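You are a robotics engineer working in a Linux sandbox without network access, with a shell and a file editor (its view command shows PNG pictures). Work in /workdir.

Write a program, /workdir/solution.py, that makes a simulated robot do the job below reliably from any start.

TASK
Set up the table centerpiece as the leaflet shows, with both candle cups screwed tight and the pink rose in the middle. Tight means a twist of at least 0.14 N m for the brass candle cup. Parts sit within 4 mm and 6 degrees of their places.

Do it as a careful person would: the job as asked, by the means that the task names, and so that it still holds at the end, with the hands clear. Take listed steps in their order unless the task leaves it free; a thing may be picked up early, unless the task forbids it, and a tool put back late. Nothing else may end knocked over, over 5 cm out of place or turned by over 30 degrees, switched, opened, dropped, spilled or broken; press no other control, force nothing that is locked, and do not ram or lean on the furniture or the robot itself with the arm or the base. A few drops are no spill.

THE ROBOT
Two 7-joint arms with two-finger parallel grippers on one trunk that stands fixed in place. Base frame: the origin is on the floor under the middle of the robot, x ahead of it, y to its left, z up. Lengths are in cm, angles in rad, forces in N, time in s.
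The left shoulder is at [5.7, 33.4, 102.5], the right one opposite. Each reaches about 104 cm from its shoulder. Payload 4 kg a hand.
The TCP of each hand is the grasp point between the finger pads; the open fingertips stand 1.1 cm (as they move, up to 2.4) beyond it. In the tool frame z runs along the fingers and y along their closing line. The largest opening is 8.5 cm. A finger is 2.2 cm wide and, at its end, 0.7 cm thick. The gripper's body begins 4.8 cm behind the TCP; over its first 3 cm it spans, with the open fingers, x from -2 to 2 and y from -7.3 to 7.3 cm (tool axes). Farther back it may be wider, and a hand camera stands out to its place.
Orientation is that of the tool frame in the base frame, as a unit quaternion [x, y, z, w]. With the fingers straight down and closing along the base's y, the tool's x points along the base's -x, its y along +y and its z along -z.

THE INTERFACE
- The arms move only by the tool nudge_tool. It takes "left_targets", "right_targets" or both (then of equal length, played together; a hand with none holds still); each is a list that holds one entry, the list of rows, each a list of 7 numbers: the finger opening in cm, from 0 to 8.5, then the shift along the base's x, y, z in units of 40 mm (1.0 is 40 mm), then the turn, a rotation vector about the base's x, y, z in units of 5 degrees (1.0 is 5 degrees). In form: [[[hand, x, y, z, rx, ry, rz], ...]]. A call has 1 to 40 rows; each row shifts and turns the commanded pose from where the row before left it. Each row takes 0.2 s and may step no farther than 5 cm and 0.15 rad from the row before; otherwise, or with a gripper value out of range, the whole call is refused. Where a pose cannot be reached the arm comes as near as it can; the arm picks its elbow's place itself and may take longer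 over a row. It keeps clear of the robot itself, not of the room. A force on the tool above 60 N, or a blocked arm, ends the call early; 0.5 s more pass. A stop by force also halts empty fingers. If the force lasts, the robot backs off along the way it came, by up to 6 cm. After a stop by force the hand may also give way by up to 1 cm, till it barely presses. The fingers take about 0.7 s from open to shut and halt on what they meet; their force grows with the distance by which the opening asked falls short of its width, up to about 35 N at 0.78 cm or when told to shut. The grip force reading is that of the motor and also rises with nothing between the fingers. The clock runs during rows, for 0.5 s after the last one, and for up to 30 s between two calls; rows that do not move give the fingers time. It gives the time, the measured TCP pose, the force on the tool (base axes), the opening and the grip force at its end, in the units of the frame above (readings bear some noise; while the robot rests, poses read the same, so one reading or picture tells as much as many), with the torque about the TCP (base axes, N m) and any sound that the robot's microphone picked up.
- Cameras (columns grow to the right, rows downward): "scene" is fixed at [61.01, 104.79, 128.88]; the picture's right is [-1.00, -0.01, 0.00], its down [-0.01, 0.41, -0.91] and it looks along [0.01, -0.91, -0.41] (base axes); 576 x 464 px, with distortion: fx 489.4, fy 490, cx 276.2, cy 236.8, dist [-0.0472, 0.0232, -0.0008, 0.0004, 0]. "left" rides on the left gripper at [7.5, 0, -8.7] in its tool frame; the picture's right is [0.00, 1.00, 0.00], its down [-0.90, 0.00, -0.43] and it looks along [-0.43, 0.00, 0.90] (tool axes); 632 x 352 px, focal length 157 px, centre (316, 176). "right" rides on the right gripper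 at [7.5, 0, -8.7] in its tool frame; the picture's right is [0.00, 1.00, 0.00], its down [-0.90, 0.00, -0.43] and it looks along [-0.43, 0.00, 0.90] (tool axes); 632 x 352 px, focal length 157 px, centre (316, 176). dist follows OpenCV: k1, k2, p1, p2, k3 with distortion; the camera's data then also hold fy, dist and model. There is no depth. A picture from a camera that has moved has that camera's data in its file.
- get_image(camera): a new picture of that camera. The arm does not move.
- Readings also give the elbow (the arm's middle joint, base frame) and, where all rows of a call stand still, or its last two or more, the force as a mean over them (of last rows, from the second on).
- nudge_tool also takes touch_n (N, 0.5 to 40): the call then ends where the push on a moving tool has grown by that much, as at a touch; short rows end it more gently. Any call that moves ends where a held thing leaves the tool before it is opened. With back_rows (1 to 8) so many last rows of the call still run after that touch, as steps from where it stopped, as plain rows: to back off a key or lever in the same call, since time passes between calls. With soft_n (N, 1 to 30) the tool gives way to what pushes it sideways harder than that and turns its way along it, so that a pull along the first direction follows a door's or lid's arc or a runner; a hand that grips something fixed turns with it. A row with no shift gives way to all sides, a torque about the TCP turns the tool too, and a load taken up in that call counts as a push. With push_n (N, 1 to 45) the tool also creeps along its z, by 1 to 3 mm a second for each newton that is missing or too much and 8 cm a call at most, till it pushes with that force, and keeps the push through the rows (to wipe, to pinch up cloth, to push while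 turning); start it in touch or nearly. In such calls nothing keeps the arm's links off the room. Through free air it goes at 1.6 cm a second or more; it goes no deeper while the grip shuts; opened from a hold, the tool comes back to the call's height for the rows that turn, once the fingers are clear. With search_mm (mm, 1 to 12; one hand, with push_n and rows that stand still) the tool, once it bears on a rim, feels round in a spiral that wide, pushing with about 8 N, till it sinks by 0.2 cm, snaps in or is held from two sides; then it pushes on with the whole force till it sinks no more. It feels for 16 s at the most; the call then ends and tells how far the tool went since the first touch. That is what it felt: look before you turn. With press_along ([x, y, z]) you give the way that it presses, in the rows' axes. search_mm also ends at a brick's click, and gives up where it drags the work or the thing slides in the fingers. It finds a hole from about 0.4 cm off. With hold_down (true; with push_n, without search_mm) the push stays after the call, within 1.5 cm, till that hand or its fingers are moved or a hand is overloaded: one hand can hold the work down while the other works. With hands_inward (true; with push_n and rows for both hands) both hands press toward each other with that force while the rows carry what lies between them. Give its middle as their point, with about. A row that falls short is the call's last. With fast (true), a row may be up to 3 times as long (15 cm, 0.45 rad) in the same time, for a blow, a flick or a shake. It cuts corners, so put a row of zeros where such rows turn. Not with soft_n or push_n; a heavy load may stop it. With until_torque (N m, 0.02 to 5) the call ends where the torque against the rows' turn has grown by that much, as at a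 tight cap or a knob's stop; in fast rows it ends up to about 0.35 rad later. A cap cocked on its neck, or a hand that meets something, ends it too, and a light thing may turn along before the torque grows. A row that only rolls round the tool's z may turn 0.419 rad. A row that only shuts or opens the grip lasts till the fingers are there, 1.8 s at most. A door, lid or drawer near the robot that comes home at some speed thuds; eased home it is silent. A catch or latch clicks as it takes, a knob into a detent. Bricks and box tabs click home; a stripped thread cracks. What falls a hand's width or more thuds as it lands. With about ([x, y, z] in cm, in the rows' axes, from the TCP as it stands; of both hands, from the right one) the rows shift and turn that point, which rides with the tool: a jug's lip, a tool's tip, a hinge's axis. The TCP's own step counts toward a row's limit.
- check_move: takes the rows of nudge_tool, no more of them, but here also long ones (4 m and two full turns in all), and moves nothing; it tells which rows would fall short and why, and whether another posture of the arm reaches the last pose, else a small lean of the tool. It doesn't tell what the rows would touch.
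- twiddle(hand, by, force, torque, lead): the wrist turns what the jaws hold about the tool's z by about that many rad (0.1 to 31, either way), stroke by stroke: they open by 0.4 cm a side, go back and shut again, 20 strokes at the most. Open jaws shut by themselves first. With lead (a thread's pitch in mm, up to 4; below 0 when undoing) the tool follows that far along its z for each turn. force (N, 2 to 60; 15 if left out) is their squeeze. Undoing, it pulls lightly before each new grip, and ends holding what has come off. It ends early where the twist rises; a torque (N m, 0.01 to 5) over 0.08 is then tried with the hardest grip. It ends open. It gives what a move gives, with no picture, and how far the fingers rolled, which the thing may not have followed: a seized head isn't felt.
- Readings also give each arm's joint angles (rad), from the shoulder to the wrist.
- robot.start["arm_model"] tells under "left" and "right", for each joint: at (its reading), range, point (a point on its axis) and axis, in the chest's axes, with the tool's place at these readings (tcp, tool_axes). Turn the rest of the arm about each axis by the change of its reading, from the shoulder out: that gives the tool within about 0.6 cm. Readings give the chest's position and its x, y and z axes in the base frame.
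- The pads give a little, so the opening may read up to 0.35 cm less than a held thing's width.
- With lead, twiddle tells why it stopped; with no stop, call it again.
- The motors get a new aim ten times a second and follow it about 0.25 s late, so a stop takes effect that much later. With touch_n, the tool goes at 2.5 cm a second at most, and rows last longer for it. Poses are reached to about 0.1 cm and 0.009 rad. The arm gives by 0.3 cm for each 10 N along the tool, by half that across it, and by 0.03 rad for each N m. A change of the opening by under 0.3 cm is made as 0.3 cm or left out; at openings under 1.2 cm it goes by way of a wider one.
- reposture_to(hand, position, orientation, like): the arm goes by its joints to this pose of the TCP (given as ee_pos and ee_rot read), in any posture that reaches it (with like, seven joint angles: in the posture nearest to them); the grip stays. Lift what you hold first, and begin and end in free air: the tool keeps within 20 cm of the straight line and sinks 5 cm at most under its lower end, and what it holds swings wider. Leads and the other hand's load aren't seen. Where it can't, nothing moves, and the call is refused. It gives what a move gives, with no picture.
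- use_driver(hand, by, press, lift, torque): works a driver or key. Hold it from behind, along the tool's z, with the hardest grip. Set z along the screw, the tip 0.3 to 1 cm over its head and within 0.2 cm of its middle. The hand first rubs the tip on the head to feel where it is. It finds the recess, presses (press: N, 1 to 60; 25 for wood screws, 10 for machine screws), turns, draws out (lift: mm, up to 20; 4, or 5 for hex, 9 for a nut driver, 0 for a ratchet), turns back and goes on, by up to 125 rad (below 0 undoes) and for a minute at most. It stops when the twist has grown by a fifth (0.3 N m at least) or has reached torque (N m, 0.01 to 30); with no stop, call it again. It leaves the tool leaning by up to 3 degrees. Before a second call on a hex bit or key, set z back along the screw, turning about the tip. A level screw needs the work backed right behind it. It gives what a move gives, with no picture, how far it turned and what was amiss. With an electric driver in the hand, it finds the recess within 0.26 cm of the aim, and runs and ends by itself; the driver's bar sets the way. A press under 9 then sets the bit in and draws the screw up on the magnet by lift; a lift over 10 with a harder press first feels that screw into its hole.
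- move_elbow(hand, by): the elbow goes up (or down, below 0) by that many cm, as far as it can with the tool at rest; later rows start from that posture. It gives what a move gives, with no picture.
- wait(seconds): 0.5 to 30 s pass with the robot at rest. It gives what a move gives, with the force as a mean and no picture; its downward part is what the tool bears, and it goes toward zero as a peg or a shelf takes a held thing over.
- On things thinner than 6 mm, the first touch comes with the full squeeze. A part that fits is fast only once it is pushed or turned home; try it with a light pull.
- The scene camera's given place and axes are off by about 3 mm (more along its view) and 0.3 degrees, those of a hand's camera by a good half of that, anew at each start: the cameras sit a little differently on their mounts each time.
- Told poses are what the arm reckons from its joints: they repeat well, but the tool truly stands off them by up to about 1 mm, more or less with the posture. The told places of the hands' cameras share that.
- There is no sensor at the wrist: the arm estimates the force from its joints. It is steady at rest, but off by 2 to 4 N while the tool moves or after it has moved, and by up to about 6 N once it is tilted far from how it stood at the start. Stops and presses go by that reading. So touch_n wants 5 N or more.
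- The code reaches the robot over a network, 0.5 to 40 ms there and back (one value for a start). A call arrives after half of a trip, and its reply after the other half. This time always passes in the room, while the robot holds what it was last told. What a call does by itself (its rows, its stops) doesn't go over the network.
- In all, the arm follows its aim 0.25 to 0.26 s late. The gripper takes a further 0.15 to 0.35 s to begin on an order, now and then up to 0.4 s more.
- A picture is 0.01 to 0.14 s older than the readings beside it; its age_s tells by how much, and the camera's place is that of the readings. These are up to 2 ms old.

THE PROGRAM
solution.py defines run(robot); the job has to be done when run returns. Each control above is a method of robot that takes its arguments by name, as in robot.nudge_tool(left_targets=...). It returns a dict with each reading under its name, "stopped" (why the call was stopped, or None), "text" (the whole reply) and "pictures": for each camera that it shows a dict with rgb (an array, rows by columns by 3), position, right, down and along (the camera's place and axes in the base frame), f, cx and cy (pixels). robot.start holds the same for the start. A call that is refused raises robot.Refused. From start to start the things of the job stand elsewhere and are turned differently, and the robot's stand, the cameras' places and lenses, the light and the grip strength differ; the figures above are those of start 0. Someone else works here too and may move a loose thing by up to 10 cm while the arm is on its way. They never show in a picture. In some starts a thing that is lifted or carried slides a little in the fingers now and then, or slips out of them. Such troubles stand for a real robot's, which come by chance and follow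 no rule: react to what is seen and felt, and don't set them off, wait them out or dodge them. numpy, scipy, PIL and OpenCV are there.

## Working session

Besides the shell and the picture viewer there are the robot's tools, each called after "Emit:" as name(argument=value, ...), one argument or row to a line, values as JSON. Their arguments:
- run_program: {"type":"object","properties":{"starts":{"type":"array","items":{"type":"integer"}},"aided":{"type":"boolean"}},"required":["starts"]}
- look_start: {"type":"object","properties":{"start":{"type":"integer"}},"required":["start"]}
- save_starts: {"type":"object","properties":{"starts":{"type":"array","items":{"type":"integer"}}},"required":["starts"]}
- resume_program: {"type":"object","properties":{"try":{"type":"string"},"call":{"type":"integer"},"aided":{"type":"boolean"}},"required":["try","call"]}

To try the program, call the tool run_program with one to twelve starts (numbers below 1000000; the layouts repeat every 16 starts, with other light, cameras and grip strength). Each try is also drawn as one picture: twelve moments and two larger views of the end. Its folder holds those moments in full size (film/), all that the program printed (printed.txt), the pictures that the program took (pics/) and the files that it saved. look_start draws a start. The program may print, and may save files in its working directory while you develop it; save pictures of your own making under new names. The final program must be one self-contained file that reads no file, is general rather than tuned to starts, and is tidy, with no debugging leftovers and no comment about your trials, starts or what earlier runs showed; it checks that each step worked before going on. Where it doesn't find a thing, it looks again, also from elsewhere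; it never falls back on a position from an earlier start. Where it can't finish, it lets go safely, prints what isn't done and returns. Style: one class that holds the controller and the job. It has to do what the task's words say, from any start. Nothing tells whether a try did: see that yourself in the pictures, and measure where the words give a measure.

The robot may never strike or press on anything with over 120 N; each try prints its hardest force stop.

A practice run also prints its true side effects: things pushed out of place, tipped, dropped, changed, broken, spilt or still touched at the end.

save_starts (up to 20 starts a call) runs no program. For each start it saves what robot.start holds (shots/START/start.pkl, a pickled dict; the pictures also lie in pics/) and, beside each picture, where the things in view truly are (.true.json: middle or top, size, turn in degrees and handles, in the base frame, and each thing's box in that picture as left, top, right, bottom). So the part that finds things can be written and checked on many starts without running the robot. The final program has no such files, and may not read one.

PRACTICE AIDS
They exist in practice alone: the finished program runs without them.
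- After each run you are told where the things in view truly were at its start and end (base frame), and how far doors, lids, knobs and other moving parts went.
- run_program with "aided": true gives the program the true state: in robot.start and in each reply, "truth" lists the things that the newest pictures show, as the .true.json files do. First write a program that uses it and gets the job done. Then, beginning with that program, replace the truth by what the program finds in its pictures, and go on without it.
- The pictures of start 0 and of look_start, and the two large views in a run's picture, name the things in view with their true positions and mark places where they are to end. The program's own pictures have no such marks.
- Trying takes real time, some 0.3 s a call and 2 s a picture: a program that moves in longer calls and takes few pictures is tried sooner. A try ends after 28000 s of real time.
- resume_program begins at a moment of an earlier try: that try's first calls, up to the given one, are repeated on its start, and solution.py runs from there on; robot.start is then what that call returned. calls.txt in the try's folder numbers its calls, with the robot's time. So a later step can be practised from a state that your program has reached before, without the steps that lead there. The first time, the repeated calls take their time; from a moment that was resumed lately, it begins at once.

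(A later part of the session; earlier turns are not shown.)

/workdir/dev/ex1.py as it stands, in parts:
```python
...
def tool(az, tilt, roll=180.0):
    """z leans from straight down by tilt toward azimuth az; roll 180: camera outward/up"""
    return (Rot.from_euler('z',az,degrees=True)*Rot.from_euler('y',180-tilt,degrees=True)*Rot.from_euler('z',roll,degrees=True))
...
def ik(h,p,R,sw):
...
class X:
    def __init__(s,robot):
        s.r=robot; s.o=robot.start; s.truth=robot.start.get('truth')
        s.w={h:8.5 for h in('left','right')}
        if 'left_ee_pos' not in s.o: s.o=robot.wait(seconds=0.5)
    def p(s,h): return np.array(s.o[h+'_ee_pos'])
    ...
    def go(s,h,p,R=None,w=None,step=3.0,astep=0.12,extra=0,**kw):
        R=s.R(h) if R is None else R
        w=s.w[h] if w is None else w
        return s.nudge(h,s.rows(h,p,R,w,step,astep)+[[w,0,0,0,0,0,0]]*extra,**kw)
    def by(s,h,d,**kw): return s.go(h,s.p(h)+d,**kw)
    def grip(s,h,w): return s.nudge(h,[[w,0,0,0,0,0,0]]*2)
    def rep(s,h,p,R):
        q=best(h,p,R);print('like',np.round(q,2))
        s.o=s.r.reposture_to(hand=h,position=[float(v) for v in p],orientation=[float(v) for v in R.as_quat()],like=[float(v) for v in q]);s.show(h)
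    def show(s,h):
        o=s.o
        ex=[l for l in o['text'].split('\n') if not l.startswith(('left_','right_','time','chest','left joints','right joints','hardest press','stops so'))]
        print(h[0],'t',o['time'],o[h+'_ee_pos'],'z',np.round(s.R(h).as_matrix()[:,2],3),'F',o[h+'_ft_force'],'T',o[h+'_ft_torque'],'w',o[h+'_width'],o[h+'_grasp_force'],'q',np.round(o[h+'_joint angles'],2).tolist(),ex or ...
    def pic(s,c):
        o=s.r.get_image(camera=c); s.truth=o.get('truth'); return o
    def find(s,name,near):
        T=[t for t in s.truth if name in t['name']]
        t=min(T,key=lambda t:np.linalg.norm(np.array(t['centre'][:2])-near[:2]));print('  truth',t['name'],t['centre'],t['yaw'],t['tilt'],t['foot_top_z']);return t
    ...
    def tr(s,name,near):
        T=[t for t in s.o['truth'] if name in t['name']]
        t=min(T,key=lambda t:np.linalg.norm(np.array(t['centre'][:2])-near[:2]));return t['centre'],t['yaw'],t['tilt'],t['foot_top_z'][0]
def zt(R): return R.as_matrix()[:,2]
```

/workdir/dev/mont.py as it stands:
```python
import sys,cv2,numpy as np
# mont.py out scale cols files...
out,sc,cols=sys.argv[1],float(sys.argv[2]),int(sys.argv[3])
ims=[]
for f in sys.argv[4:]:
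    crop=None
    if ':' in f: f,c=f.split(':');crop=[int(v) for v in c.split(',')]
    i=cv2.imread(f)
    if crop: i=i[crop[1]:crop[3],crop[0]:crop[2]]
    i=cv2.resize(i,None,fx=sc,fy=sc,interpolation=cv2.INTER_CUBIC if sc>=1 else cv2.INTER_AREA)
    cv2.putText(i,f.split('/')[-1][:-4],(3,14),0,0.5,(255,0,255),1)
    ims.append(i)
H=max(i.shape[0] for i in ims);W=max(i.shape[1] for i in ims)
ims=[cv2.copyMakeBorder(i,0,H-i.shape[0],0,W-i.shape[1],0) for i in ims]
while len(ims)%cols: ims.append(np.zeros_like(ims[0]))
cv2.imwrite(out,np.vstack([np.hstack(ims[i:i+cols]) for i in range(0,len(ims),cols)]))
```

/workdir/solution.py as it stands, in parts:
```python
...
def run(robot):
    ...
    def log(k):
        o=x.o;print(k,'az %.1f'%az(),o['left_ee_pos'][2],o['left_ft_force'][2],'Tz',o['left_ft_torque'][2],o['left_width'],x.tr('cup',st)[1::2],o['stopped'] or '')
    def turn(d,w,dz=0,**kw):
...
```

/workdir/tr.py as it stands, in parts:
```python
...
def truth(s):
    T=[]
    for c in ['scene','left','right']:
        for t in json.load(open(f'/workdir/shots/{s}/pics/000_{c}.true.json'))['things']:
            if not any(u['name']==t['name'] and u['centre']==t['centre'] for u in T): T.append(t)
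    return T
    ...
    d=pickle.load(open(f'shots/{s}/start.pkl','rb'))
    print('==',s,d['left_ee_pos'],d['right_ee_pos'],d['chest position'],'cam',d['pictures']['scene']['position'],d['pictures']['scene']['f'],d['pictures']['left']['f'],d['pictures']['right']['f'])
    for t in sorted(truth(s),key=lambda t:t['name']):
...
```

```bash
cd /workdir; cat dev/ex1.py > solution.py; cat >> solution.py <<'E'
def run(robot):
    x=X(robot);L='left';tau=45
    def at(c,z,az,h=6.8,s=0.8): R=tool(az,tau);return np.array([c[0],c[1],z+h])-s*zt(R),R
    x.rep(L,[70,40,106],tool(0,tau))
    show=x.show;x.show=lambda h:None
    def log(k,name,c):
        o=x.o;print(k,o['time'],o['left_ee_pos'],o['left_ft_force'],o['left_width'],x.tr(name,c),x.tr('base',c)[:2],[l[:150] for l in o['text'].split('\n') if not l.startswith(('left_','right_','time','chest','left joints','right joints','hardest press','stops so'))] or '')
    c=[78.2,41.9]
    x.go(L,*at(c,80,0),w=6);x.pic(L);c=x.find('tube',c)['centre']
    x.go(L,*at(c,74,0));x.go(L,*at(c,74,0));x.pic(L);x.grip(L,0);x.pic(L);log('grip','tube',c)
    x.by(L,[0,0,12])
    a=np.radians(44.2);u=np.array([np.cos(a),np.sin(a)]);st=np.array([69.8,19.5])+7*u
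    x.go(L,*at(st,84,0));x.go(L,*at(st,78.3,0));x.go(L,*at(st,78.3,0));x.pic(L);x.pic('scene');log('over','tube',st)
    for off in ([0.3,0],[0,0.3],[-0.3,0],[0,-0.3],[0.2,0],[0,0.2],[-0.2,0],[0,-0.2],[0,0]):
        x.go(L,*at(st+off,78.2,0));x.go(L,*at(st+off,78.2,0));log('  pre','tube',st)
        x.go(L,*at(st+off,76.2 if any(off) else 74,0),step=0.2,touch_n=6);log(off,'tube',st)
        if any(off): x.go(L,x.p(L)*[1,1,0]+[0,0,at(st,78.2,0)[0][2]])
    x.grip(L,5);x.go(L,x.p(L)-8*zt(x.R(L)));x.pic(L);log('done','tube',st)
    # rose from the rack
    tau=90;x.by(L,[0,0,15]);x.rep(L,[50,16,106],tool(-60,80))
    c=[48.7,1.1]
    p,R=at(c,74.6,-60,12,1.0);x.go(L,p-8*zt(R)+[0,0,10],R,w=5);x.go(L,p-8*zt(R),R);x.pic(L);show(L)
    c=x.find('white',c)['centre'];p,R=at(c,74.6,-60,12,1.0);x.go(L,p,R);x.pic(L);x.grip(L,0);x.pic(L);log('grip','white',c)
    x.by(L,[0,0,12]);x.pic(L);log('up','white',c)
    x.go(L,*at(st,86.6,-45,12,1.0));x.go(L,*at(st,84.5,-45,12,1.0));x.pic(L);x.pic('scene');log('over','white',st);show(L)
    x.go(L,*at(st,78,-45,12,1.0),step=0.4,touch_n=6);log('in','white',st)
    x.go(L,*at(st,74.6,-45,12,1.0),step=0.2,touch_n=6);log('in','white',st);x.pic(L)
    x.grip(L,4);x.go(L,x.p(L)-9*zt(x.R(L)));x.pic(L);x.pic('scene');log('done','white',st);log('done','tube',st)
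E
```

```text
(no output)
```

Emit:
run_program(
  starts=[0],
  aided=true,
)

```text
start 0: the program ran to its end; ended at 94 s after 74 calls; force stops 0; side effects: none; picture: runs/012_start0/film.png
truly, at the start (base frame, cm): centerpiece base middle [69.8, 19.5, 76.2], turned -136.0 degrees; glass tube vase middle [78.2, 41.9, 78.4], turned -158.0 degrees; white silk rose middle [39.0, 12.1, 75.2], turned 118.0 degrees; glass tube vase middle [88.4, 17.8, 78.4], turned -162.0 degrees; pink silk rose middle [66.5, -6.1, 75.2], turned -159.0 degrees; glass tube vase middle [91.6, 48.4, 78.4], turned 101.0 degrees; white silk rose middle [48.7, 1.1, 83.4], turned -57.0 degrees; red taper candle middle [97.6, 31.8, 82.7], turned -135.0 degrees; red taper candle middle [58.4, -9.1, 82.7], turned -137.0 degrees; brass candle cup middle [66.5, 33.9, 75.8], turned 83.0 degrees; brass candle cup middle [57.6, 21.6, 75.8], turned -134.0 degrees; rose holder middle [51.2, -1.5, 75.8], turned -137.0 degrees
truly, at the end (base frame, cm): centerpiece base middle [69.8, 19.5, 76.2], turned -136.0 degrees; glass tube vase middle [74.8, 24.4, 79.6], turned -158.0 degrees; white silk rose middle [39.0, 12.1, 75.2], turned 118.0 degrees; glass tube vase middle [88.4, 17.8, 78.4], turned -162.0 degrees; pink silk rose middle [66.5, -6.1, 75.2], turned -159.0 degrees; glass tube vase middle [91.6, 48.4, 78.4], turned 101.0 degrees; white silk rose middle [74.5, 24.8, 84.6], turned -41.0 degrees; red taper candle middle [97.6, 31.8, 82.7], turned -135.0 degrees; red taper candle middle [58.4, -9.1, 82.7], turned -137.0 degrees; brass candle cup middle [66.5, 33.9, 75.8], turned 83.0 degrees; brass candle cup middle [57.6, 21.6, 75.8], turned -134.0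 degrees; vase holder middle [90.2, 39.2, 75.8], turned -135.0 degrees; rose holder middle [51.2, -1.5, 75.8], turned -137.0 degrees; centerpiece leaflet middle [94.9, 0.0, 87.3], turned -129.0 degrees
7, 0.5] 2.16 ([74.8, 24.4, 80.6], -157.0, 0, 76.2) ([69.8, 19.5, 76.2], -136.0) 
  pre 48.0 [74.08, 24.45, 85.58] [2.3, 0.9, 2.5] 2.16 ([74.7, 24.4, 82.6], -158.0, 0, 78.2) ([69.8, 19.5, 76.2], -136.0) 
[-0.2, 0] 50.7 [74.19, 24.35, 83.68] [3.2, 0.4, 2.9] 2.16 ([74.8, 24.4, 80.7], -157.0, 0, 76.3) ([69.8, 19.5, 76.2], -136.0) 
  pre 54.4 [74.27, 24.26, 85.51] [-0.5, 0.1, 1.8] 2.16 ([74.9, 24.3, 82.5], -157.0, 0, 78.1) ([69.8, 19.5, 76.2], -136.0) 
[0, -0.2] 56.9 [74.21, 24.3, 83.68] [0.1, 3.6, 3.6] 2.16 ([74.8, 24.3, 80.7], -157.0, 0, 76.3) ([69.8, 19.5, 76.2], -136.0) 
  pre 59.2 [74.17, 24.42, 85.56] [0.6, 1.2, 0.5] 2.16 ([74.8, 24.4, 82.6], -158.0, 0, 78.2) ([69.8, 19.5, 76.2], -136.0) 
[0, 0] 63.4 [74.19, 24.42, 82.58] [1.5, -0.2, 2.1] 2.16 ([74.8, 24.4, 79.6], -157.0, 0, 75.2) ([69.8, 19.5, 76.2], -136.0) ["stopped in row 18 (left hand): the force on the tool changed by as much as was asked; the commanded pose now lies on the row's line, as far along as t"]
done 66.0 [68.54, 24.52, 88.25] [1.0, 0.5, -0.5] 5.04 ([74.8, 24.4, 79.6], -158.0, 0, 75.2) ([69.8, 19.5, 76.2], -136.0) 
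like [-0.89  0.56 -0.77  2.3   1.47 -0.94 -0.35]
l t 75.5 [44.21, 8.96, 86.57] z [ 0.502 -0.865  0.005] F [2.3, 3.9, 3.5] T [0.47, 0.1, -0.49] w 5.04 0.1 q [-0.65, 1.52, -0.59, 2.4, 1.21, -1.09, 0.83] 
  truth white silk rose [48.7, 1.1, 83.4] -57.0 1 [74.6, 92.2]
grip 78.5 [48.23, 1.88, 86.59] [2.8, 3.4, 1.2] 0.35 ([48.7, 1.1, 83.4], -57.0, 1, 74.6) ([69.8, 19.5, 76.2], -136.0) 
up 80.0 [48.21, 2.0, 98.59] [3.7, 1.6, 0.8] 0.35 ([48.6, 1.2, 95.4], -57.0, 1, 86.6) ([69.8, 19.5, 76.2], -136.0) 
over 83.6 [74.06, 25.08, 96.56] [4.1, 1.8, 1.8] 0.35 ([74.7, 24.5, 93.4], -42.0, 1, 84.6) ([69.8, 19.5, 76.2], -136.0) 
l t 83.6 [74.06, 25.08, 96.56] z [ 0.708 -0.706  0.   ] F [4.1, 1.8, 1.8] T [0.34, 0.11, -0.67] w 0.35 30.1 q [-0.85, 1.31, -0.98, 1.7, 1.49, -0.61, -0.12] 
in 87.7 [74.05, 25.15, 89.84] [2.1, 2.0, 2.6] 0.35 ([74.7, 24.5, 86.7], -42.0, 1, 77.8) ([69.8, 19.5, 76.2], -136.0) 
in 91.4 [74.1, 25.06, 87.74] [4.1, 3.8, 1.1] 0.35 ([74.8, 24.5, 84.6], -42.0, 1, 75.8) ([69.8, 19.5, 76.2], -136.0) ["stopped in row 16 (left hand): the force on the tool changed by as much as was asked; the commanded pose now lies on the row's line, as far along as t"]
done 93.9 [67.6, 31.54, 87.78] [4.1, 2.1, 0.3] 4.0 ([74.5, 24.8, 84.6], -41.0, 4, 75.6) ([69.8, 19.5, 76.2], -136.0) 
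done 93.9 [67.6, 31.54, 87.78] [4.1, 2.1, 0.3] 4.0 ([74.8, 24.4, 79.6], -158.0, 0, 75.2) ([69.8, 19.5, 76.2], -136.0)
```

```bash
cd /workdir/runs/012_start0; cat printed.txt | cut -c1-190;  cd pics;  python3 /workdir/dev/mont.py /workdir/v/a.png 1.0 3 $(ls *left.png | grep -v ^000)
```

```text
like [-0.5   0.38 -0.47  1.68  0.24  0.34 -0.06]
l t 8.0 [70.01, 40.07, 105.99] z [ 0.707  0.002 -0.707] F [1.6, 0.3, -0.5] T [0.0, -0.09, -0.16] w 8.51 0.0 q [-0.48, 0.39, -0.44, 1.67, 0.2, 0.33, -0.02] 
  truth glass tube vase [78.2, 41.9, 78.4] -158.0 0 [74.0, 82.8]
grip 13.5 [77.59, 41.88, 81.37] [0.9, 1.9, 1.1] 2.16 ([78.2, 41.9, 78.4], -157.0, 0, 74.0) ([69.8, 19.5, 76.2], -136.0) 
over 18.2 [74.26, 24.43, 85.68] [0.8, 0.5, 0.2] 2.16 ([74.9, 24.4, 82.7], -158.0, 0, 78.3) ([69.8, 19.5, 76.2], -136.0) 
  pre 19.7 [74.54, 24.4, 85.56] [1.7, 0.5, 0.1] 2.16 ([75.2, 24.4, 82.6], -157.0, 1, 78.2) ([69.8, 19.5, 76.2], -136.0) 
[0.3, 0] 21.5 [74.57, 24.43, 84.98] [3.4, -0.2, 2.0] 2.16 ([75.2, 24.4, 82.0], -158.0, 1, 77.6) ([69.8, 19.5, 76.2], -136.0) ["stopped in row 7 (left hand): the force on the tool changed by 
  pre 23.7 [74.28, 24.67, 85.67] [2.2, -0.2, 0.1] 2.16 ([74.9, 24.7, 82.7], -157.0, 0, 78.3) ([69.8, 19.5, 76.2], -136.0) 
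[0, 0.3] 26.4 [74.21, 24.47, 83.5] [0.6, -2.9, 3.6] 2.16 ([74.8, 24.4, 80.5], -158.0, 1, 76.1) ([69.8, 19.5, 76.2], -136.0) 
  pre 28.7 [73.95, 24.33, 85.53] [0.8, 1.7, -0.1] 2.16 ([74.6, 24.3, 82.5], -157.0, 1, 78.1) ([69.8, 19.5, 76.2], -136.0) 
[-0.3, 0] 30.5 [73.94, 24.37, 84.98] [0.7, 1.7, 1.0] 2.16 ([74.5, 24.4, 82.0], -157.0, 0, 77.6) ([69.8, 19.5, 76.2], -136.0) ["stopped in row 7 (left hand): the force on the tool changed by 
  pre 32.6 [74.26, 24.16, 85.62] [0.9, 0.8, 0.1] 2.16 ([74.9, 24.1, 82.6], -157.0, 0, 78.2) ([69.8, 19.5, 76.2], -136.0) 
[0, -0.3] 35.4 [74.22, 24.27, 83.5] [1.7, 2.0, 2.9] 2.16 ([74.8, 24.3, 80.5], -157.0, 0, 76.1) ([69.8, 19.5, 76.2], -136.0) 
  pre 37.5 [74.52, 24.48, 85.55] [1.5, -0.9, 1.7] 2.16 ([75.1, 24.5, 82.6], -157.0, 0, 78.2) ([69.8, 19.5, 76.2], -136.0) 
[0.2, 0] 39.4 [74.38, 24.36, 84.83] [1.3, 1.1, 1.8] 2.16 ([75.0, 24.4, 81.9], -157.0, 0, 77.4) ([69.8, 19.5, 76.2], -136.0) ["stopped in row 7 (left hand): the force on the tool changed by a
  pre 41.6 [74.3, 24.61, 85.62] [0.7, 1.0, 1.3] 2.16 ([74.9, 24.6, 82.6], -158.0, 0, 78.2) ([69.8, 19.5, 76.2], -136.0) 
[0, 0.2] 44.4 [74.27, 24.43, 83.6] [2.8, -2.7, 0.5] 2.16 ([74.8, 24.4, 80.6], -157.0, 0, 76.2) ([69.8, 19.5, 76.2], -136.0) 
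  pre 48.0 [74.08, 24.45, 85.58] [2.3, 0.9, 2.5] 2.16 ([74.7, 24.4, 82.6], -158.0, 0, 78.2) ([69.8, 19.5, 76.2], -136.0) 
[-0.2, 0] 50.7 [74.19, 24.35, 83.68] [3.2, 0.4, 2.9] 2.16 ([74.8, 24.4, 80.7], -157.0, 0, 76.3) ([69.8, 19.5, 76.2], -136.0) 
  pre 54.4 [74.27, 24.26, 85.51] [-0.5, 0.1, 1.8] 2.16 ([74.9, 24.3, 82.5], -157.0, 0, 78.1) ([69.8, 19.5, 76.2], -136.0) 
[0, -0.2] 56.9 [74.21, 24.3, 83.68] [0.1, 3.6, 3.6] 2.16 ([74.8, 24.3, 80.7], -157.0, 0, 76.3) ([69.8, 19.5, 76.2], -136.0) 
  pre 59.2 [74.17, 24.42, 85.56] [0.6, 1.2, 0.5] 2.16 ([74.8, 24.4, 82.6], -158.0, 0, 78.2) ([69.8, 19.5, 76.2], -136.0) 
[0, 0] 63.4 [74.19, 24.42, 82.58] [1.5, -0.2, 2.1] 2.16 ([74.8, 24.4, 79.6], -157.0, 0, 75.2) ([69.8, 19.5, 76.2], -136.0) ["stopped in row 18 (left hand): the force on the tool changed by a
done 66.0 [68.54, 24.52, 88.25] [1.0, 0.5, -0.5] 5.04 ([74.8, 24.4, 79.6], -158.0, 0, 75.2) ([69.8, 19.5, 76.2], -136.0) 
like [-0.89  0.56 -0.77  2.3   1.47 -0.94 -0.35]
l t 75.5 [44.21, 8.96, 86.57] z [ 0.502 -0.865  0.005] F [2.3, 3.9, 3.5] T [0.47, 0.1, -0.49] w 5.04 0.1 q [-0.65, 1.52, -0.59, 2.4, 1.21, -1.09, 0.83] 
  truth white silk rose [48.7, 1.1, 83.4] -57.0 1 [74.6, 92.2]
grip 78.5 [48.23, 1.88, 86.59] [2.8, 3.4, 1.2] 0.35 ([48.7, 1.1, 83.4], -57.0, 1, 74.6) ([69.8, 19.5, 76.2], -136.0) 
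up 80.0 [48.21, 2.0, 98.59] [3.7, 1.6, 0.8] 0.35 ([48.6, 1.2, 95.4], -57.0, 1, 86.6) ([69.8, 19.5, 76.2], -136.0) 
over 83.6 [74.06, 25.08, 96.56] [4.1, 1.8, 1.8] 0.35 ([74.7, 24.5, 93.4], -42.0, 1, 84.6) ([69.8, 19.5, 76.2], -136.0) 
l t 83.6 [74.06, 25.08, 96.56] z [ 0.708 -0.706  0.   ] F [4.1, 1.8, 1.8] T [0.34, 0.11, -0.67] w 0.35 30.1 q [-0.85, 1.31, -0.98, 1.7, 1.49, -0.61, -0.12] 
in 87.7 [74.05, 25.15, 89.84] [2.1, 2.0, 2.6] 0.35 ([74.7, 24.5, 86.7], -42.0, 1, 77.8) ([69.8, 19.5, 76.2], -136.0) 
in 91.4 [74.1, 25.06, 87.74] [4.1, 3.8, 1.1] 0.35 ([74.8, 24.5, 84.6], -42.0, 1, 75.8) ([69.8, 19.5, 76.2], -136.0) ["stopped in row 16 (left hand): the force on the tool changed by as much 
done 93.9 [67.6, 31.54, 87.78] [4.1, 2.1, 0.3] 4.0 ([74.5, 24.8, 84.6], -41.0, 4, 75.6) ([69.8, 19.5, 76.2], -136.0) 
done 93.9 [67.6, 31.54, 87.78] [4.1, 2.1, 0.3] 4.0 ([74.8, 24.4, 79.6], -158.0, 0, 75.2) ([69.8, 19.5, 76.2], -136.0) 
```

View /workdir/v/a.png

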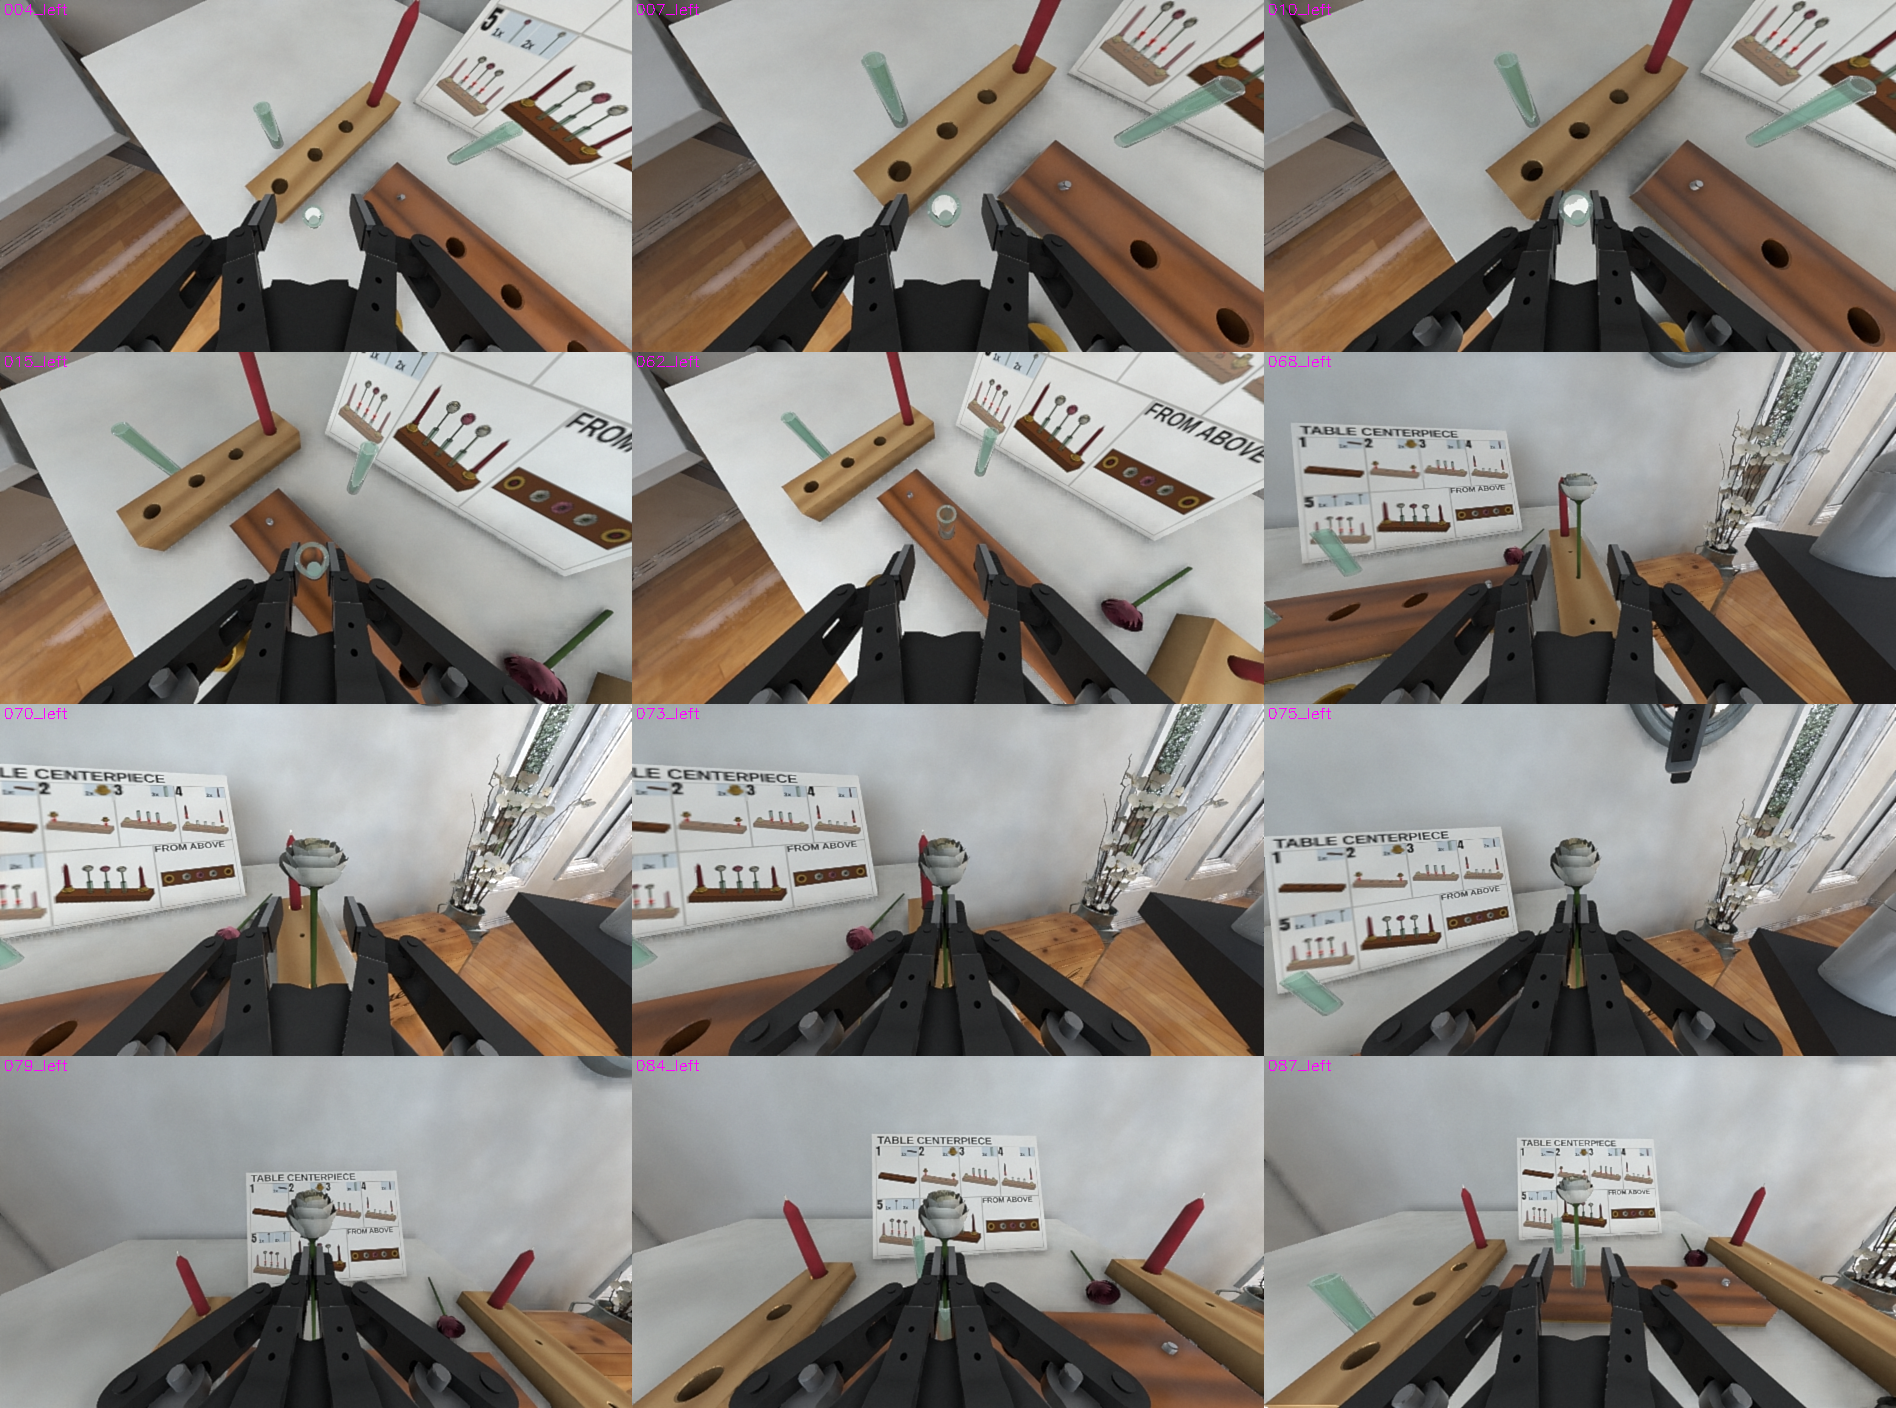

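```bash
cd /workdir; cat dev/ex1.py > solution.py; cat >> solution.py <<'E'
def run(robot):
    x=X(robot);x.show=lambda h:None
    data=[];truth={}
    def shot(c):
        o=x.pic(c);v=dict(o['pictures'][c]);v['cam']=c;v['o']={k:x.o[k] for k in x.o if k.startswith(('left_','right_'))};data.append(v)
        for t in o['truth']: truth[(t['name'],round(t['centre'][0]),round(t['centre'][1]))]=t
    def rep(h,p,R):
        q=min(ik(h,p,R,0.1),key=lambda q:abs(q[4])+abs(q[6]))
        x.o=robot.reposture_to(hand=h,position=[float(v) for v in p],orientation=[float(v) for v in R.as_quat()],like=[float(v) for v in q])
    rep('left',[36,46,112],tool(15,25))
    rep('right',[33,-30,112],tool(10,25));shot('scene')
    for p,az,t in (([27,-10,105],20,15),([42,-4,105],-10,20),([60,-8,105],20,15),([50,-26,105],40,25),([33,-28,105],30,25)):
        x.go('right',p,tool(az,t),step=4,extra=1);shot('right')
        if x.o['stopped'] or 'reach' in x.o['text']: print(x.o['text'])
    x.go('right',[33,-30,112],tool(10,25))
    for p,az,t in (([42,42,105],-20,25),([34,20,105],-30,20),([55,18,105],-45,20),([74,10,105],-10,25),([84,26,105],10,30),([82,48,105],-10,35),([62,44,105],-35,25)):
        x.go('left',p,tool(az,t),step=4,extra=1);shot('left')
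        if x.o['stopped'] or 'reach' in x.o['text']: print(x.o['text'])
    pickle.dump((data,list(truth.values())),open('survey.pkl','wb'))
E
```

```text
(no output)
```

Emit:
run_program(
  starts=[0,1,2,3,4,5,6,7],
  aided=true,
)

```text
start 0: the program crashed; ended at 0 s after 1 calls; force stops 0; side effects: none; picture: runs/013_start0/film.png
truly, at the start (base frame, cm): centerpiece base middle [69.8, 19.5, 76.2], turned -136.0 degrees; glass tube vase middle [78.2, 41.9, 78.4], turned -158.0 degrees; white silk rose middle [39.0, 12.1, 75.2], turned 118.0 degrees; glass tube vase middle [88.4, 17.8, 78.4], turned -162.0 degrees; pink silk rose middle [66.5, -6.1, 75.2], turned -159.0 degrees; glass tube vase middle [91.6, 48.4, 78.4], turned 101.0 degrees; white silk rose middle [48.7, 1.1, 83.4], turned -57.0 degrees; red taper candle middle [97.6, 31.8, 82.7], turned -135.0 degrees; red taper candle middle [58.4, -9.1, 82.7], turned -137.0 degrees; brass candle cup middle [66.5, 33.9, 75.8], turned 83.0 degrees; brass candle cup middle [57.6, 21.6, 75.8], turned -134.0 degrees; rose holder middle [51.2, -1.5, 75.8], turned -137.0 degrees
truly, at the end (base frame, cm): centerpiece base middle [69.8, 19.5, 76.2], turned -136.0 degrees; glass tube vase middle [78.2, 41.9, 78.4], turned -158.0 degrees; white silk rose middle [39.0, 12.1, 75.2], turned 118.0 degrees; glass tube vase middle [88.4, 17.8, 78.4], turned -162.0 degrees; pink silk rose middle [66.5, -6.1, 75.2], turned -159.0 degrees; glass tube vase middle [91.6, 48.4, 78.4], turned 101.0 degrees; white silk rose middle [48.7, 1.1, 83.4], turned -57.0 degrees; red taper candle middle [97.6, 31.8, 82.7], turned -135.0 degrees; red taper candle middle [58.4, -9.1, 82.7], turned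 -137.0 degrees; brass candle cup middle [66.5, 33.9, 75.8], turned 83.0 degrees; brass candle cup middle [57.6, 21.6, 75.8], turned -134.0 degrees; rose holder middle [51.2, -1.5, 75.8], turned -137.0 degrees
Traceback (most recent call last):
  File "solution.py", line 84, in run
    rep('left',[36,46,112],tool(15,25))
    ~~~^^^^^^^^^^^^^^^^^^^^^^^^^^^^^^^^
  File "solution.py", line 83, in rep
    x.o=robot.reposture_to(hand=h,position=[float(v) for v in p],orientation=[float(v) for v in R.as_quat()],like=[float(v) for v in q])
        ~~~~~~~~~~~~~~~~~~^^^^^^^^^^^^^^^^^^^^^^^^^^^^^^^^^^^^^^^^^^^^^^^^^^^^^^^^^^^^^^^^^^^^^^^^^^^^^^^^^^^^^^^^^^^^^^^^^^^^^^^^^^^^^^
Refused: it found no way there; nothing moved

start 1: the program crashed; ended at 0 s after 1 calls; force stops 0; side effects: none; picture: runs/013_start1/film.png
truly, at the start (base frame, cm): centerpiece base middle [67.3, 8.5, 76.2], turned -135.0 degrees; glass tube vase middle [67.2, 31.7, 78.4], turned -79.0 degrees; white silk rose middle [39.7, 6.3, 75.2], turned -66.0 degrees; glass tube vase middle [101.8, 25.2, 78.4], turned 49.0 degrees; pink silk rose middle [69.6, -6.2, 75.8], turned -21.0 degrees; glass tube vase middle [79.7, 6.9, 78.4], turned 57.0 degrees; white silk rose middle [48.1, -11.8, 83.4], turned -60.0 degrees; red taper candle middle [96.7, 18.2, 82.7], turned -137.0 degrees; red taper candle middle [57.1, -22.6, 82.7], turned -140.0 degrees; brass candle cup middle [72.5, -5.7, 75.8], turned 46.0 degrees; brass candle cup middle [60.6, 15.6, 75.8], turned -152.0 degrees; rose holder middle [50.4, -14.5, 75.8], turned -140.0 degrees
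truly, at the end (base frame, cm): centerpiece base middle [67.3, 8.5, 76.2], turned -135.0 degrees; glass tube vase middle [67.2, 31.7, 78.4], turned -79.0 degrees; white silk rose middle [39.7, 6.3, 75.2], turned -66.0 degrees; glass tube vase middle [101.8, 25.2, 78.4], turned 49.0 degrees; pink silk rose middle [69.6, -6.2, 75.8], turned -21.0 degrees; glass tube vase middle [79.7, 6.9, 78.4], turned 57.0 degrees; white silk rose middle [48.1, -11.8, 83.4], turned -60.0 degrees; red taper candle middle [96.7, 18.2, 82.7], turned -137.0 degrees; red taper candle middle [57.1, -22.6, 82.7], turned -140.0 degrees; brass candle cup middle [72.5, -5.7, 75.8], turned 46.0 degrees; brass candle cup middle [60.6, 15.6, 75.8], turned -152.0 degrees; rose holder middle [50.4, -14.5, 75.8], turned -140.0 degrees
Traceback (most recent call last):
  File "solution.py", line 84, in run
    rep('left',[36,46,112],tool(15,25))
    ~~~^^^^^^^^^^^^^^^^^^^^^^^^^^^^^^^^
  File "solution.py", line 83, in rep
    x.o=robot.reposture_to(hand=h,position=[float(v) for v in p],orientation=[float(v) for v in R.as_quat()],like=[float(v) for v in q])
        ~~~~~~~~~~~~~~~~~~^^^^^^^^^^^^^^^^^^^^^^^^^^^^^^^^^^^^^^^^^^^^^^^^^^^^^^^^^^^^^^^^^^^^^^^^^^^^^^^^^^^^^^^^^^^^^^^^^^^^^^^^^^^^^^
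Refused: it found no way there; nothing moved

start 2: the program crashed; ended at 0 s after 1 calls; force stops 0; side effects: none; picture: runs/013_start2/film.png
truly, at the start (base frame, cm): centerpiece base middle [65.4, 21.2, 76.2], turned -132.0 degrees; glass tube vase middle [94.8, 46.4, 78.4], turned -92.0 degrees; white silk rose middle [40.2, 21.2, 75.0], turned 55.0 degrees; glass tube vase middle [60.1, 42.7, 78.4], turned -85.0 degrees; pink silk rose middle [44.0, -2.0, 75.2], turned -129.0 degrees; glass tube vase middle [68.8, 47.4, 78.4], turned -121.0 degrees; white silk rose middle [60.5, 5.5, 77.1], turned 79.0 degrees; red taper candle middle [92.6, 32.0, 82.7], turned -139.0 degrees; red taper candle middle [55.2, -3.5, 82.7], turned -135.0 degrees; brass candle cup middle [79.0, 20.0, 75.8], turned 74.0 degrees; brass candle cup middle [65.2, 38.6, 75.8], turned -157.0 degrees; rose holder middle [47.7, 3.9, 75.8], turned -135.0 degrees
truly, at the end (base frame, cm): centerpiece base middle [65.4, 21.2, 76.2], turned -132.0 degrees; glass tube vase middle [94.8, 46.4, 78.4], turned -92.0 degrees; white silk rose middle [40.2, 21.2, 75.0], turned 55.0 degrees; glass tube vase middle [60.1, 42.7, 78.4], turned -85.0 degrees; pink silk rose middle [44.0, -2.0, 75.2], turned -129.0 degrees; glass tube vase middle [68.8, 47.4, 78.4], turned -121.0 degrees; white silk rose middle [60.5, 5.5, 77.1], turned 79.0 degrees; red taper candle middle [92.6, 32.0, 82.7], turned -139.0 degrees; red taper candle middle [55.2, -3.5, 82.7], turned -135.0 degrees; brass candle cup middle [79.0, 20.0, 75.8], turned 74.0 degrees; brass candle cup middle [65.2, 38.6, 75.8], turned -157.0 degrees; rose holder middle [47.7, 3.9, 75.8], turned -135.0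 degrees
Traceback (most recent call last):
  File "solution.py", line 84, in run
    rep('left',[36,46,112],tool(15,25))
    ~~~^^^^^^^^^^^^^^^^^^^^^^^^^^^^^^^^
  File "solution.py", line 83, in rep
    x.o=robot.reposture_to(hand=h,position=[float(v) for v in p],orientation=[float(v) for v in R.as_quat()],like=[float(v) for v in q])
        ~~~~~~~~~~~~~~~~~~^^^^^^^^^^^^^^^^^^^^^^^^^^^^^^^^^^^^^^^^^^^^^^^^^^^^^^^^^^^^^^^^^^^^^^^^^^^^^^^^^^^^^^^^^^^^^^^^^^^^^^^^^^^^^^
Refused: it found no way there; nothing moved

start 3: the program crashed; ended at 0 s after 1 calls; force stops 0; side effects: none; picture: runs/013_start3/film.png
truly, at the start (base frame, cm): centerpiece base middle [65.7, 12.0, 76.2], turned -137.0 degrees; glass tube vase middle [72.6, 45.0, 78.4], turned 6.0 degrees; white silk rose middle [45.3, 4.2, 75.2], turned 13.0 degrees; glass tube vase middle [85.7, 41.0, 78.4], turned -75.0 degrees; pink silk rose middle [53.0, -20.9, 75.2], turned -117.0 degrees; glass tube vase middle [72.6, 33.8, 78.4], turned -113.0 degrees; white silk rose middle [64.5, -12.7, 75.2], turned 119.0 degrees; red taper candle middle [91.2, 22.3, 82.7], turned -135.0 degrees; red taper candle middle [51.6, -14.1, 82.7], turned -135.0 degrees; brass candle cup middle [77.8, 9.5, 75.8], turned 116.0 degrees; brass candle cup middle [48.3, 12.4, 75.8], turned -155.0 degrees; rose holder middle [44.2, -6.7, 75.8], turned -135.0 degrees
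truly, at the end (base frame, cm): centerpiece base middle [65.7, 12.0, 76.2], turned -137.0 degrees; glass tube vase middle [72.6, 45.0, 78.4], turned 6.0 degrees; white silk rose middle [45.3, 4.2, 75.2], turned 13.0 degrees; glass tube vase middle [85.7, 41.0, 78.4], turned -75.0 degrees; pink silk rose middle [53.0, -20.9, 75.2], turned -117.0 degrees; glass tube vase middle [72.6, 33.8, 78.4], turned -113.0 degrees; white silk rose middle [64.5, -12.7, 75.2], turned 119.0 degrees; red taper candle middle [91.2, 22.3, 82.7], turned -135.0 degrees; red taper candle middle [51.6, -14.1, 82.7], turned -135.0 degrees; brass candle cup middle [77.8, 9.5, 75.8], turned 116.0 degrees; brass candle cup middle [48.3, 12.4, 75.8], turned -155.0 degrees; rose holder middle [44.2, -6.7, 75.8], turned -135.0 degrees
Traceback (most recent call last):
  File "solution.py", line 84, in run
    rep('left',[36,46,112],tool(15,25))
    ~~~^^^^^^^^^^^^^^^^^^^^^^^^^^^^^^^^
  File "solution.py", line 83, in rep
    x.o=robot.reposture_to(hand=h,position=[float(v) for v in p],orientation=[float(v) for v in R.as_quat()],like=[float(v) for v in q])
        ~~~~~~~~~~~~~~~~~~^^^^^^^^^^^^^^^^^^^^^^^^^^^^^^^^^^^^^^^^^^^^^^^^^^^^^^^^^^^^^^^^^^^^^^^^^^^^^^^^^^^^^^^^^^^^^^^^^^^^^^^^^^^^^^
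Refused: it found no way there; nothing moved

start 4: the program crashed; ended at 0 s after 1 calls; force stops 0; side effects: none; picture: runs/013_start4/film.png
truly, at the start (base frame, cm): centerpiece base middle [64.3, 26.2, 76.2], turned -135.0 degrees; glass tube vase middle [80.8, 21.1, 78.4], turned -82.0 degrees; white silk rose middle [32.7, 24.6, 75.2], turned 127.0 degrees; glass tube vase middle [53.7, 38.5, 78.4], turned -115.0 degrees; pink silk rose middle [59.9, 6.9, 75.2], turned -99.0 degrees; glass tube vase middle [69.2, 49.9, 78.4], turned -129.0 degrees; white silk rose middle [42.8, 7.0, 83.4], turned -60.0 degrees; red taper candle middle [90.8, 40.2, 82.7], turned -134.0 degrees; red taper candle middle [52.0, -3.7, 82.7], turned -140.0 degrees; brass candle cup middle [96.3, 53.0, 75.8], turned 80.0 degrees; brass candle cup middle [47.6, 26.9, 75.8], turned -161.0 degrees; rose holder middle [45.2, 4.3, 75.8], turned -140.0 degrees
truly, at the end (base frame, cm): centerpiece base middle [64.3, 26.2, 76.2], turned -135.0 degrees; glass tube vase middle [80.8, 21.1, 78.4], turned -82.0 degrees; white silk rose middle [32.7, 24.6, 75.2], turned 127.0 degrees; glass tube vase middle [53.7, 38.5, 78.4], turned -115.0 degrees; pink silk rose middle [59.9, 6.9, 75.2], turned -99.0 degrees; glass tube vase middle [69.2, 49.9, 78.4], turned -129.0 degrees; white silk rose middle [42.8, 7.0, 83.4], turned -60.0 degrees; red taper candle middle [90.8, 40.2, 82.7], turned -134.0 degrees; red taper candle middle [52.0, -3.7, 82.7], turned -140.0 degrees; brass candle cup middle [96.3, 53.0, 75.8], turned 80.0 degrees; brass candle cup middle [47.6, 26.9, 75.8], turned -161.0 degrees; rose holder middle [45.2, 4.3, 75.8], turned -140.0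 degrees
Traceback (most recent call last):
  File "solution.py", line 84, in run
    rep('left',[36,46,112],tool(15,25))
    ~~~^^^^^^^^^^^^^^^^^^^^^^^^^^^^^^^^
  File "solution.py", line 83, in rep
    x.o=robot.reposture_to(hand=h,position=[float(v) for v in p],orientation=[float(v) for v in R.as_quat()],like=[float(v) for v in q])
        ~~~~~~~~~~~~~~~~~~^^^^^^^^^^^^^^^^^^^^^^^^^^^^^^^^^^^^^^^^^^^^^^^^^^^^^^^^^^^^^^^^^^^^^^^^^^^^^^^^^^^^^^^^^^^^^^^^^^^^^^^^^^^^^^
Refused: it found no way there; nothing moved

start 5: the program crashed; ended at 0 s after 1 calls; force stops 0; side effects: none; picture: runs/013_start5/film.png
truly, at the start (base frame, cm): centerpiece base middle [62.0, 24.6, 76.2], turned -135.0 degrees; glass tube vase middle [92.2, 41.7, 78.4], turned -106.0 degrees; white silk rose middle [34.2, 19.0, 75.2], turned -77.0 degrees; glass tube vase middle [52.4, 35.6, 78.4], turned 150.0 degrees; pink silk rose middle [54.8, 0.1, 75.2], turned 168.0 degrees; glass tube vase middle [78.6, 23.0, 78.4], turned 62.0 degrees; white silk rose middle [37.4, 5.6, 83.4], turned -45.0 degrees; red taper candle middle [90.0, 32.3, 82.7], turned -136.0 degrees; red taper candle middle [49.0, -2.5, 82.7], turned -125.0 degrees; brass candle cup middle [69.7, 13.5, 75.8], turned -66.0 degrees; brass candle cup middle [45.3, 28.3, 75.8], turned -114.0 degrees; rose holder middle [40.4, 3.6, 75.8], turned -125.0 degrees; centerpiece leaflet middle [76.5, -5.1, 87.3], turned -132.0 degrees
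truly, at the end (base frame, cm): centerpiece base middle [62.0, 24.6, 76.2], turned -135.0 degrees; glass tube vase middle [92.2, 41.7, 78.4], turned -106.0 degrees; white silk rose middle [34.2, 19.0, 75.2], turned -77.0 degrees; glass tube vase middle [52.4, 35.6, 78.4], turned 150.0 degrees; pink silk rose middle [54.8, 0.1, 75.2], turned 168.0 degrees; glass tube vase middle [78.6, 23.0, 78.4], turned 62.0 degrees; white silk rose middle [37.4, 5.6, 83.4], turned -45.0 degrees; red taper candle middle [90.0, 32.3, 82.7], turned -136.0 degrees; red taper candle middle [49.0, -2.5, 82.7], turned -125.0 degrees; brass candle cup middle [69.7, 13.5, 75.8], turned -66.0 degrees; brass candle cup middle [45.3, 28.3, 75.8], turned -114.0 degrees; rose holder middle [40.4, 3.6, 75.8], turned -125.0 degrees; centerpiece leaflet middle [76.5, -5.1, 87.3], turned -132.0 degrees
Traceback (most recent call last):
  File "solution.py", line 84, in run
    rep('left',[36,46,112],tool(15,25))
    ~~~^^^^^^^^^^^^^^^^^^^^^^^^^^^^^^^^
  File "solution.py", line 83, in rep
    x.o=robot.reposture_to(hand=h,position=[float(v) for v in p],orientation=[float(v) for v in R.as_quat()],like=[float(v) for v in q])
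        ~~~~~~~~~~~~~~~~~~^^^^^^^^^^^^^^^^^^^^^^^^^^^^^^^^^^^^^^^^^^^^^^^^^^^^^^^^^^^^^^^^^^^^^^^^^^^^^^^^^^^^^^^^^^^^^^^^^^^^^^^^^^^^^^
Refused: it found no way there; nothing moved

start 6: the program crashed; ended at 0 s after 1 calls; force stops 0; side effects: none; picture: runs/013_start6/film.png
truly, at the start (base frame, cm): centerpiece base middle [68.4, 9.8, 76.2], turned -136.0 degrees; glass tube vase middle [91.4, 11.4, 78.4], turned 20.0 degrees; white silk rose middle [36.1, 3.0, 75.1], turned 78.0 degrees; glass tube vase middle [70.4, 32.3, 78.4], turned -152.0 degrees; pink silk rose middle [67.6, -25.4, 75.2], turned 45.0 degrees; glass tube vase middle [60.2, 29.2, 78.4], turned -133.0 degrees; white silk rose middle [68.2, -3.7, 75.2], turned -39.0 degrees; red taper candle middle [91.4, 21.4, 82.7], turned -142.0 degrees; red taper candle middle [56.7, -18.8, 82.7], turned -134.0 degrees; brass candle cup middle [50.9, 12.9, 75.8], turned 121.0 degrees; brass candle cup middle [48.0, 4.5, 75.8], turned 14.0 degrees; rose holder middle [49.1, -11.5, 75.8], turned -134.0 degrees
truly, at the end (base frame, cm): centerpiece base middle [68.4, 9.8, 76.2], turned -136.0 degrees; glass tube vase middle [91.4, 11.4, 78.4], turned 20.0 degrees; white silk rose middle [36.1, 3.0, 75.1], turned 78.0 degrees; glass tube vase middle [70.4, 32.3, 78.4], turned -152.0 degrees; pink silk rose middle [67.6, -25.4, 75.2], turned 45.0 degrees; glass tube vase middle [60.2, 29.2, 78.4], turned -133.0 degrees; white silk rose middle [68.2, -3.7, 75.2], turned -39.0 degrees; red taper candle middle [91.4, 21.4, 82.7], turned -142.0 degrees; red taper candle middle [56.7, -18.8, 82.7], turned -134.0 degrees; brass candle cup middle [50.9, 12.9, 75.8], turned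 121.0 degrees; brass candle cup middle [48.0, 4.5, 75.8], turned 14.0 degrees; rose holder middle [49.1, -11.5, 75.8], turned -134.0 degrees
Traceback (most recent call last):
  File "solution.py", line 84, in run
    rep('left',[36,46,112],tool(15,25))
    ~~~^^^^^^^^^^^^^^^^^^^^^^^^^^^^^^^^
  File "solution.py", line 83, in rep
    x.o=robot.reposture_to(hand=h,position=[float(v) for v in p],orientation=[float(v) for v in R.as_quat()],like=[float(v) for v in q])
        ~~~~~~~~~~~~~~~~~~^^^^^^^^^^^^^^^^^^^^^^^^^^^^^^^^^^^^^^^^^^^^^^^^^^^^^^^^^^^^^^^^^^^^^^^^^^^^^^^^^^^^^^^^^^^^^^^^^^^^^^^^^^^^^^
Refused: it found no way there; nothing moved

start 7: the program crashed; ended at 0 s after 1 calls; force stops 0; side effects: none; picture: runs/013_start7/film.png
truly, at the start (base frame, cm): centerpiece base middle [56.5, 23.8, 76.2], turned -119.0 degrees; glass tube vase middle [74.5, 19.1, 78.4], turned 128.0 degrees; white silk rose middle [28.7, 11.9, 83.4], turned -127.0 degrees; glass tube vase middle [77.9, 23.2, 78.4], turned 95.0 degrees; pink silk rose middle [65.3, 9.6, 75.2], turned -63.0 degrees; glass tube vase middle [91.6, 27.4, 78.4], turned 14.0 degrees; white silk rose middle [54.9, -9.3, 75.2], turned 23.0 degrees; red taper candle middle [84.9, 34.1, 82.7], turned -162.0 degrees; red taper candle middle [45.5, -0.8, 82.7], turned -127.0 degrees; brass candle cup middle [46.8, 33.7, 75.8], turned -51.0 degrees; brass candle cup middle [36.0, 25.8, 75.8], turned 49.0 degrees; rose holder middle [37.1, 5.6, 75.8], turned -127.0 degrees
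truly, at the end (base frame, cm): centerpiece base middle [56.5, 23.8, 76.2], turned -119.0 degrees; glass tube vase middle [74.5, 19.1, 78.4], turned 128.0 degrees; white silk rose middle [28.7, 11.9, 83.4], turned -127.0 degrees; glass tube vase middle [77.9, 23.2, 78.4], turned 95.0 degrees; pink silk rose middle [65.3, 9.6, 75.2], turned -63.0 degrees; glass tube vase middle [91.6, 27.4, 78.4], turned 14.0 degrees; white silk rose middle [54.9, -9.3, 75.2], turned 23.0 degrees; red taper candle middle [84.9, 34.1, 82.7], turned -162.0 degrees; red taper candle middle [45.5, -0.8, 82.7], turned -127.0 degrees; brass candle cup middle [46.8, 33.7, 75.8], turned -51.0 degrees; brass candle cup middle [36.0, 25.8, 75.8], turned 49.0 degrees; rose holder middle [37.1, 5.6, 75.8], turned -127.0 degrees
Traceback (most recent call last):
  File "solution.py", line 84, in run
    rep('left',[36,46,112],tool(15,25))
    ~~~^^^^^^^^^^^^^^^^^^^^^^^^^^^^^^^^
  File "solution.py", line 83, in rep
    x.o=robot.reposture_to(hand=h,position=[float(v) for v in p],orientation=[float(v) for v in R.as_quat()],like=[float(v) for v in q])
        ~~~~~~~~~~~~~~~~~~^^^^^^^^^^^^^^^^^^^^^^^^^^^^^^^^^^^^^^^^^^^^^^^^^^^^^^^^^^^^^^^^^^^^^^^^^^^^^^^^^^^^^^^^^^^^^^^^^^^^^^^^^^^^^^
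Refused: it found no way there; nothing moved
```

```bash
cd /workdir; ls runs
```

```text
002_start10
003_start0
004_start0
005_start0
006_start0
007_start0
008_start0
009_start0
010_start0
011_start0
012_start0
013_start0
013_start1
013_start2
013_start3
013_start4
013_start5
013_start6
013_start7
```

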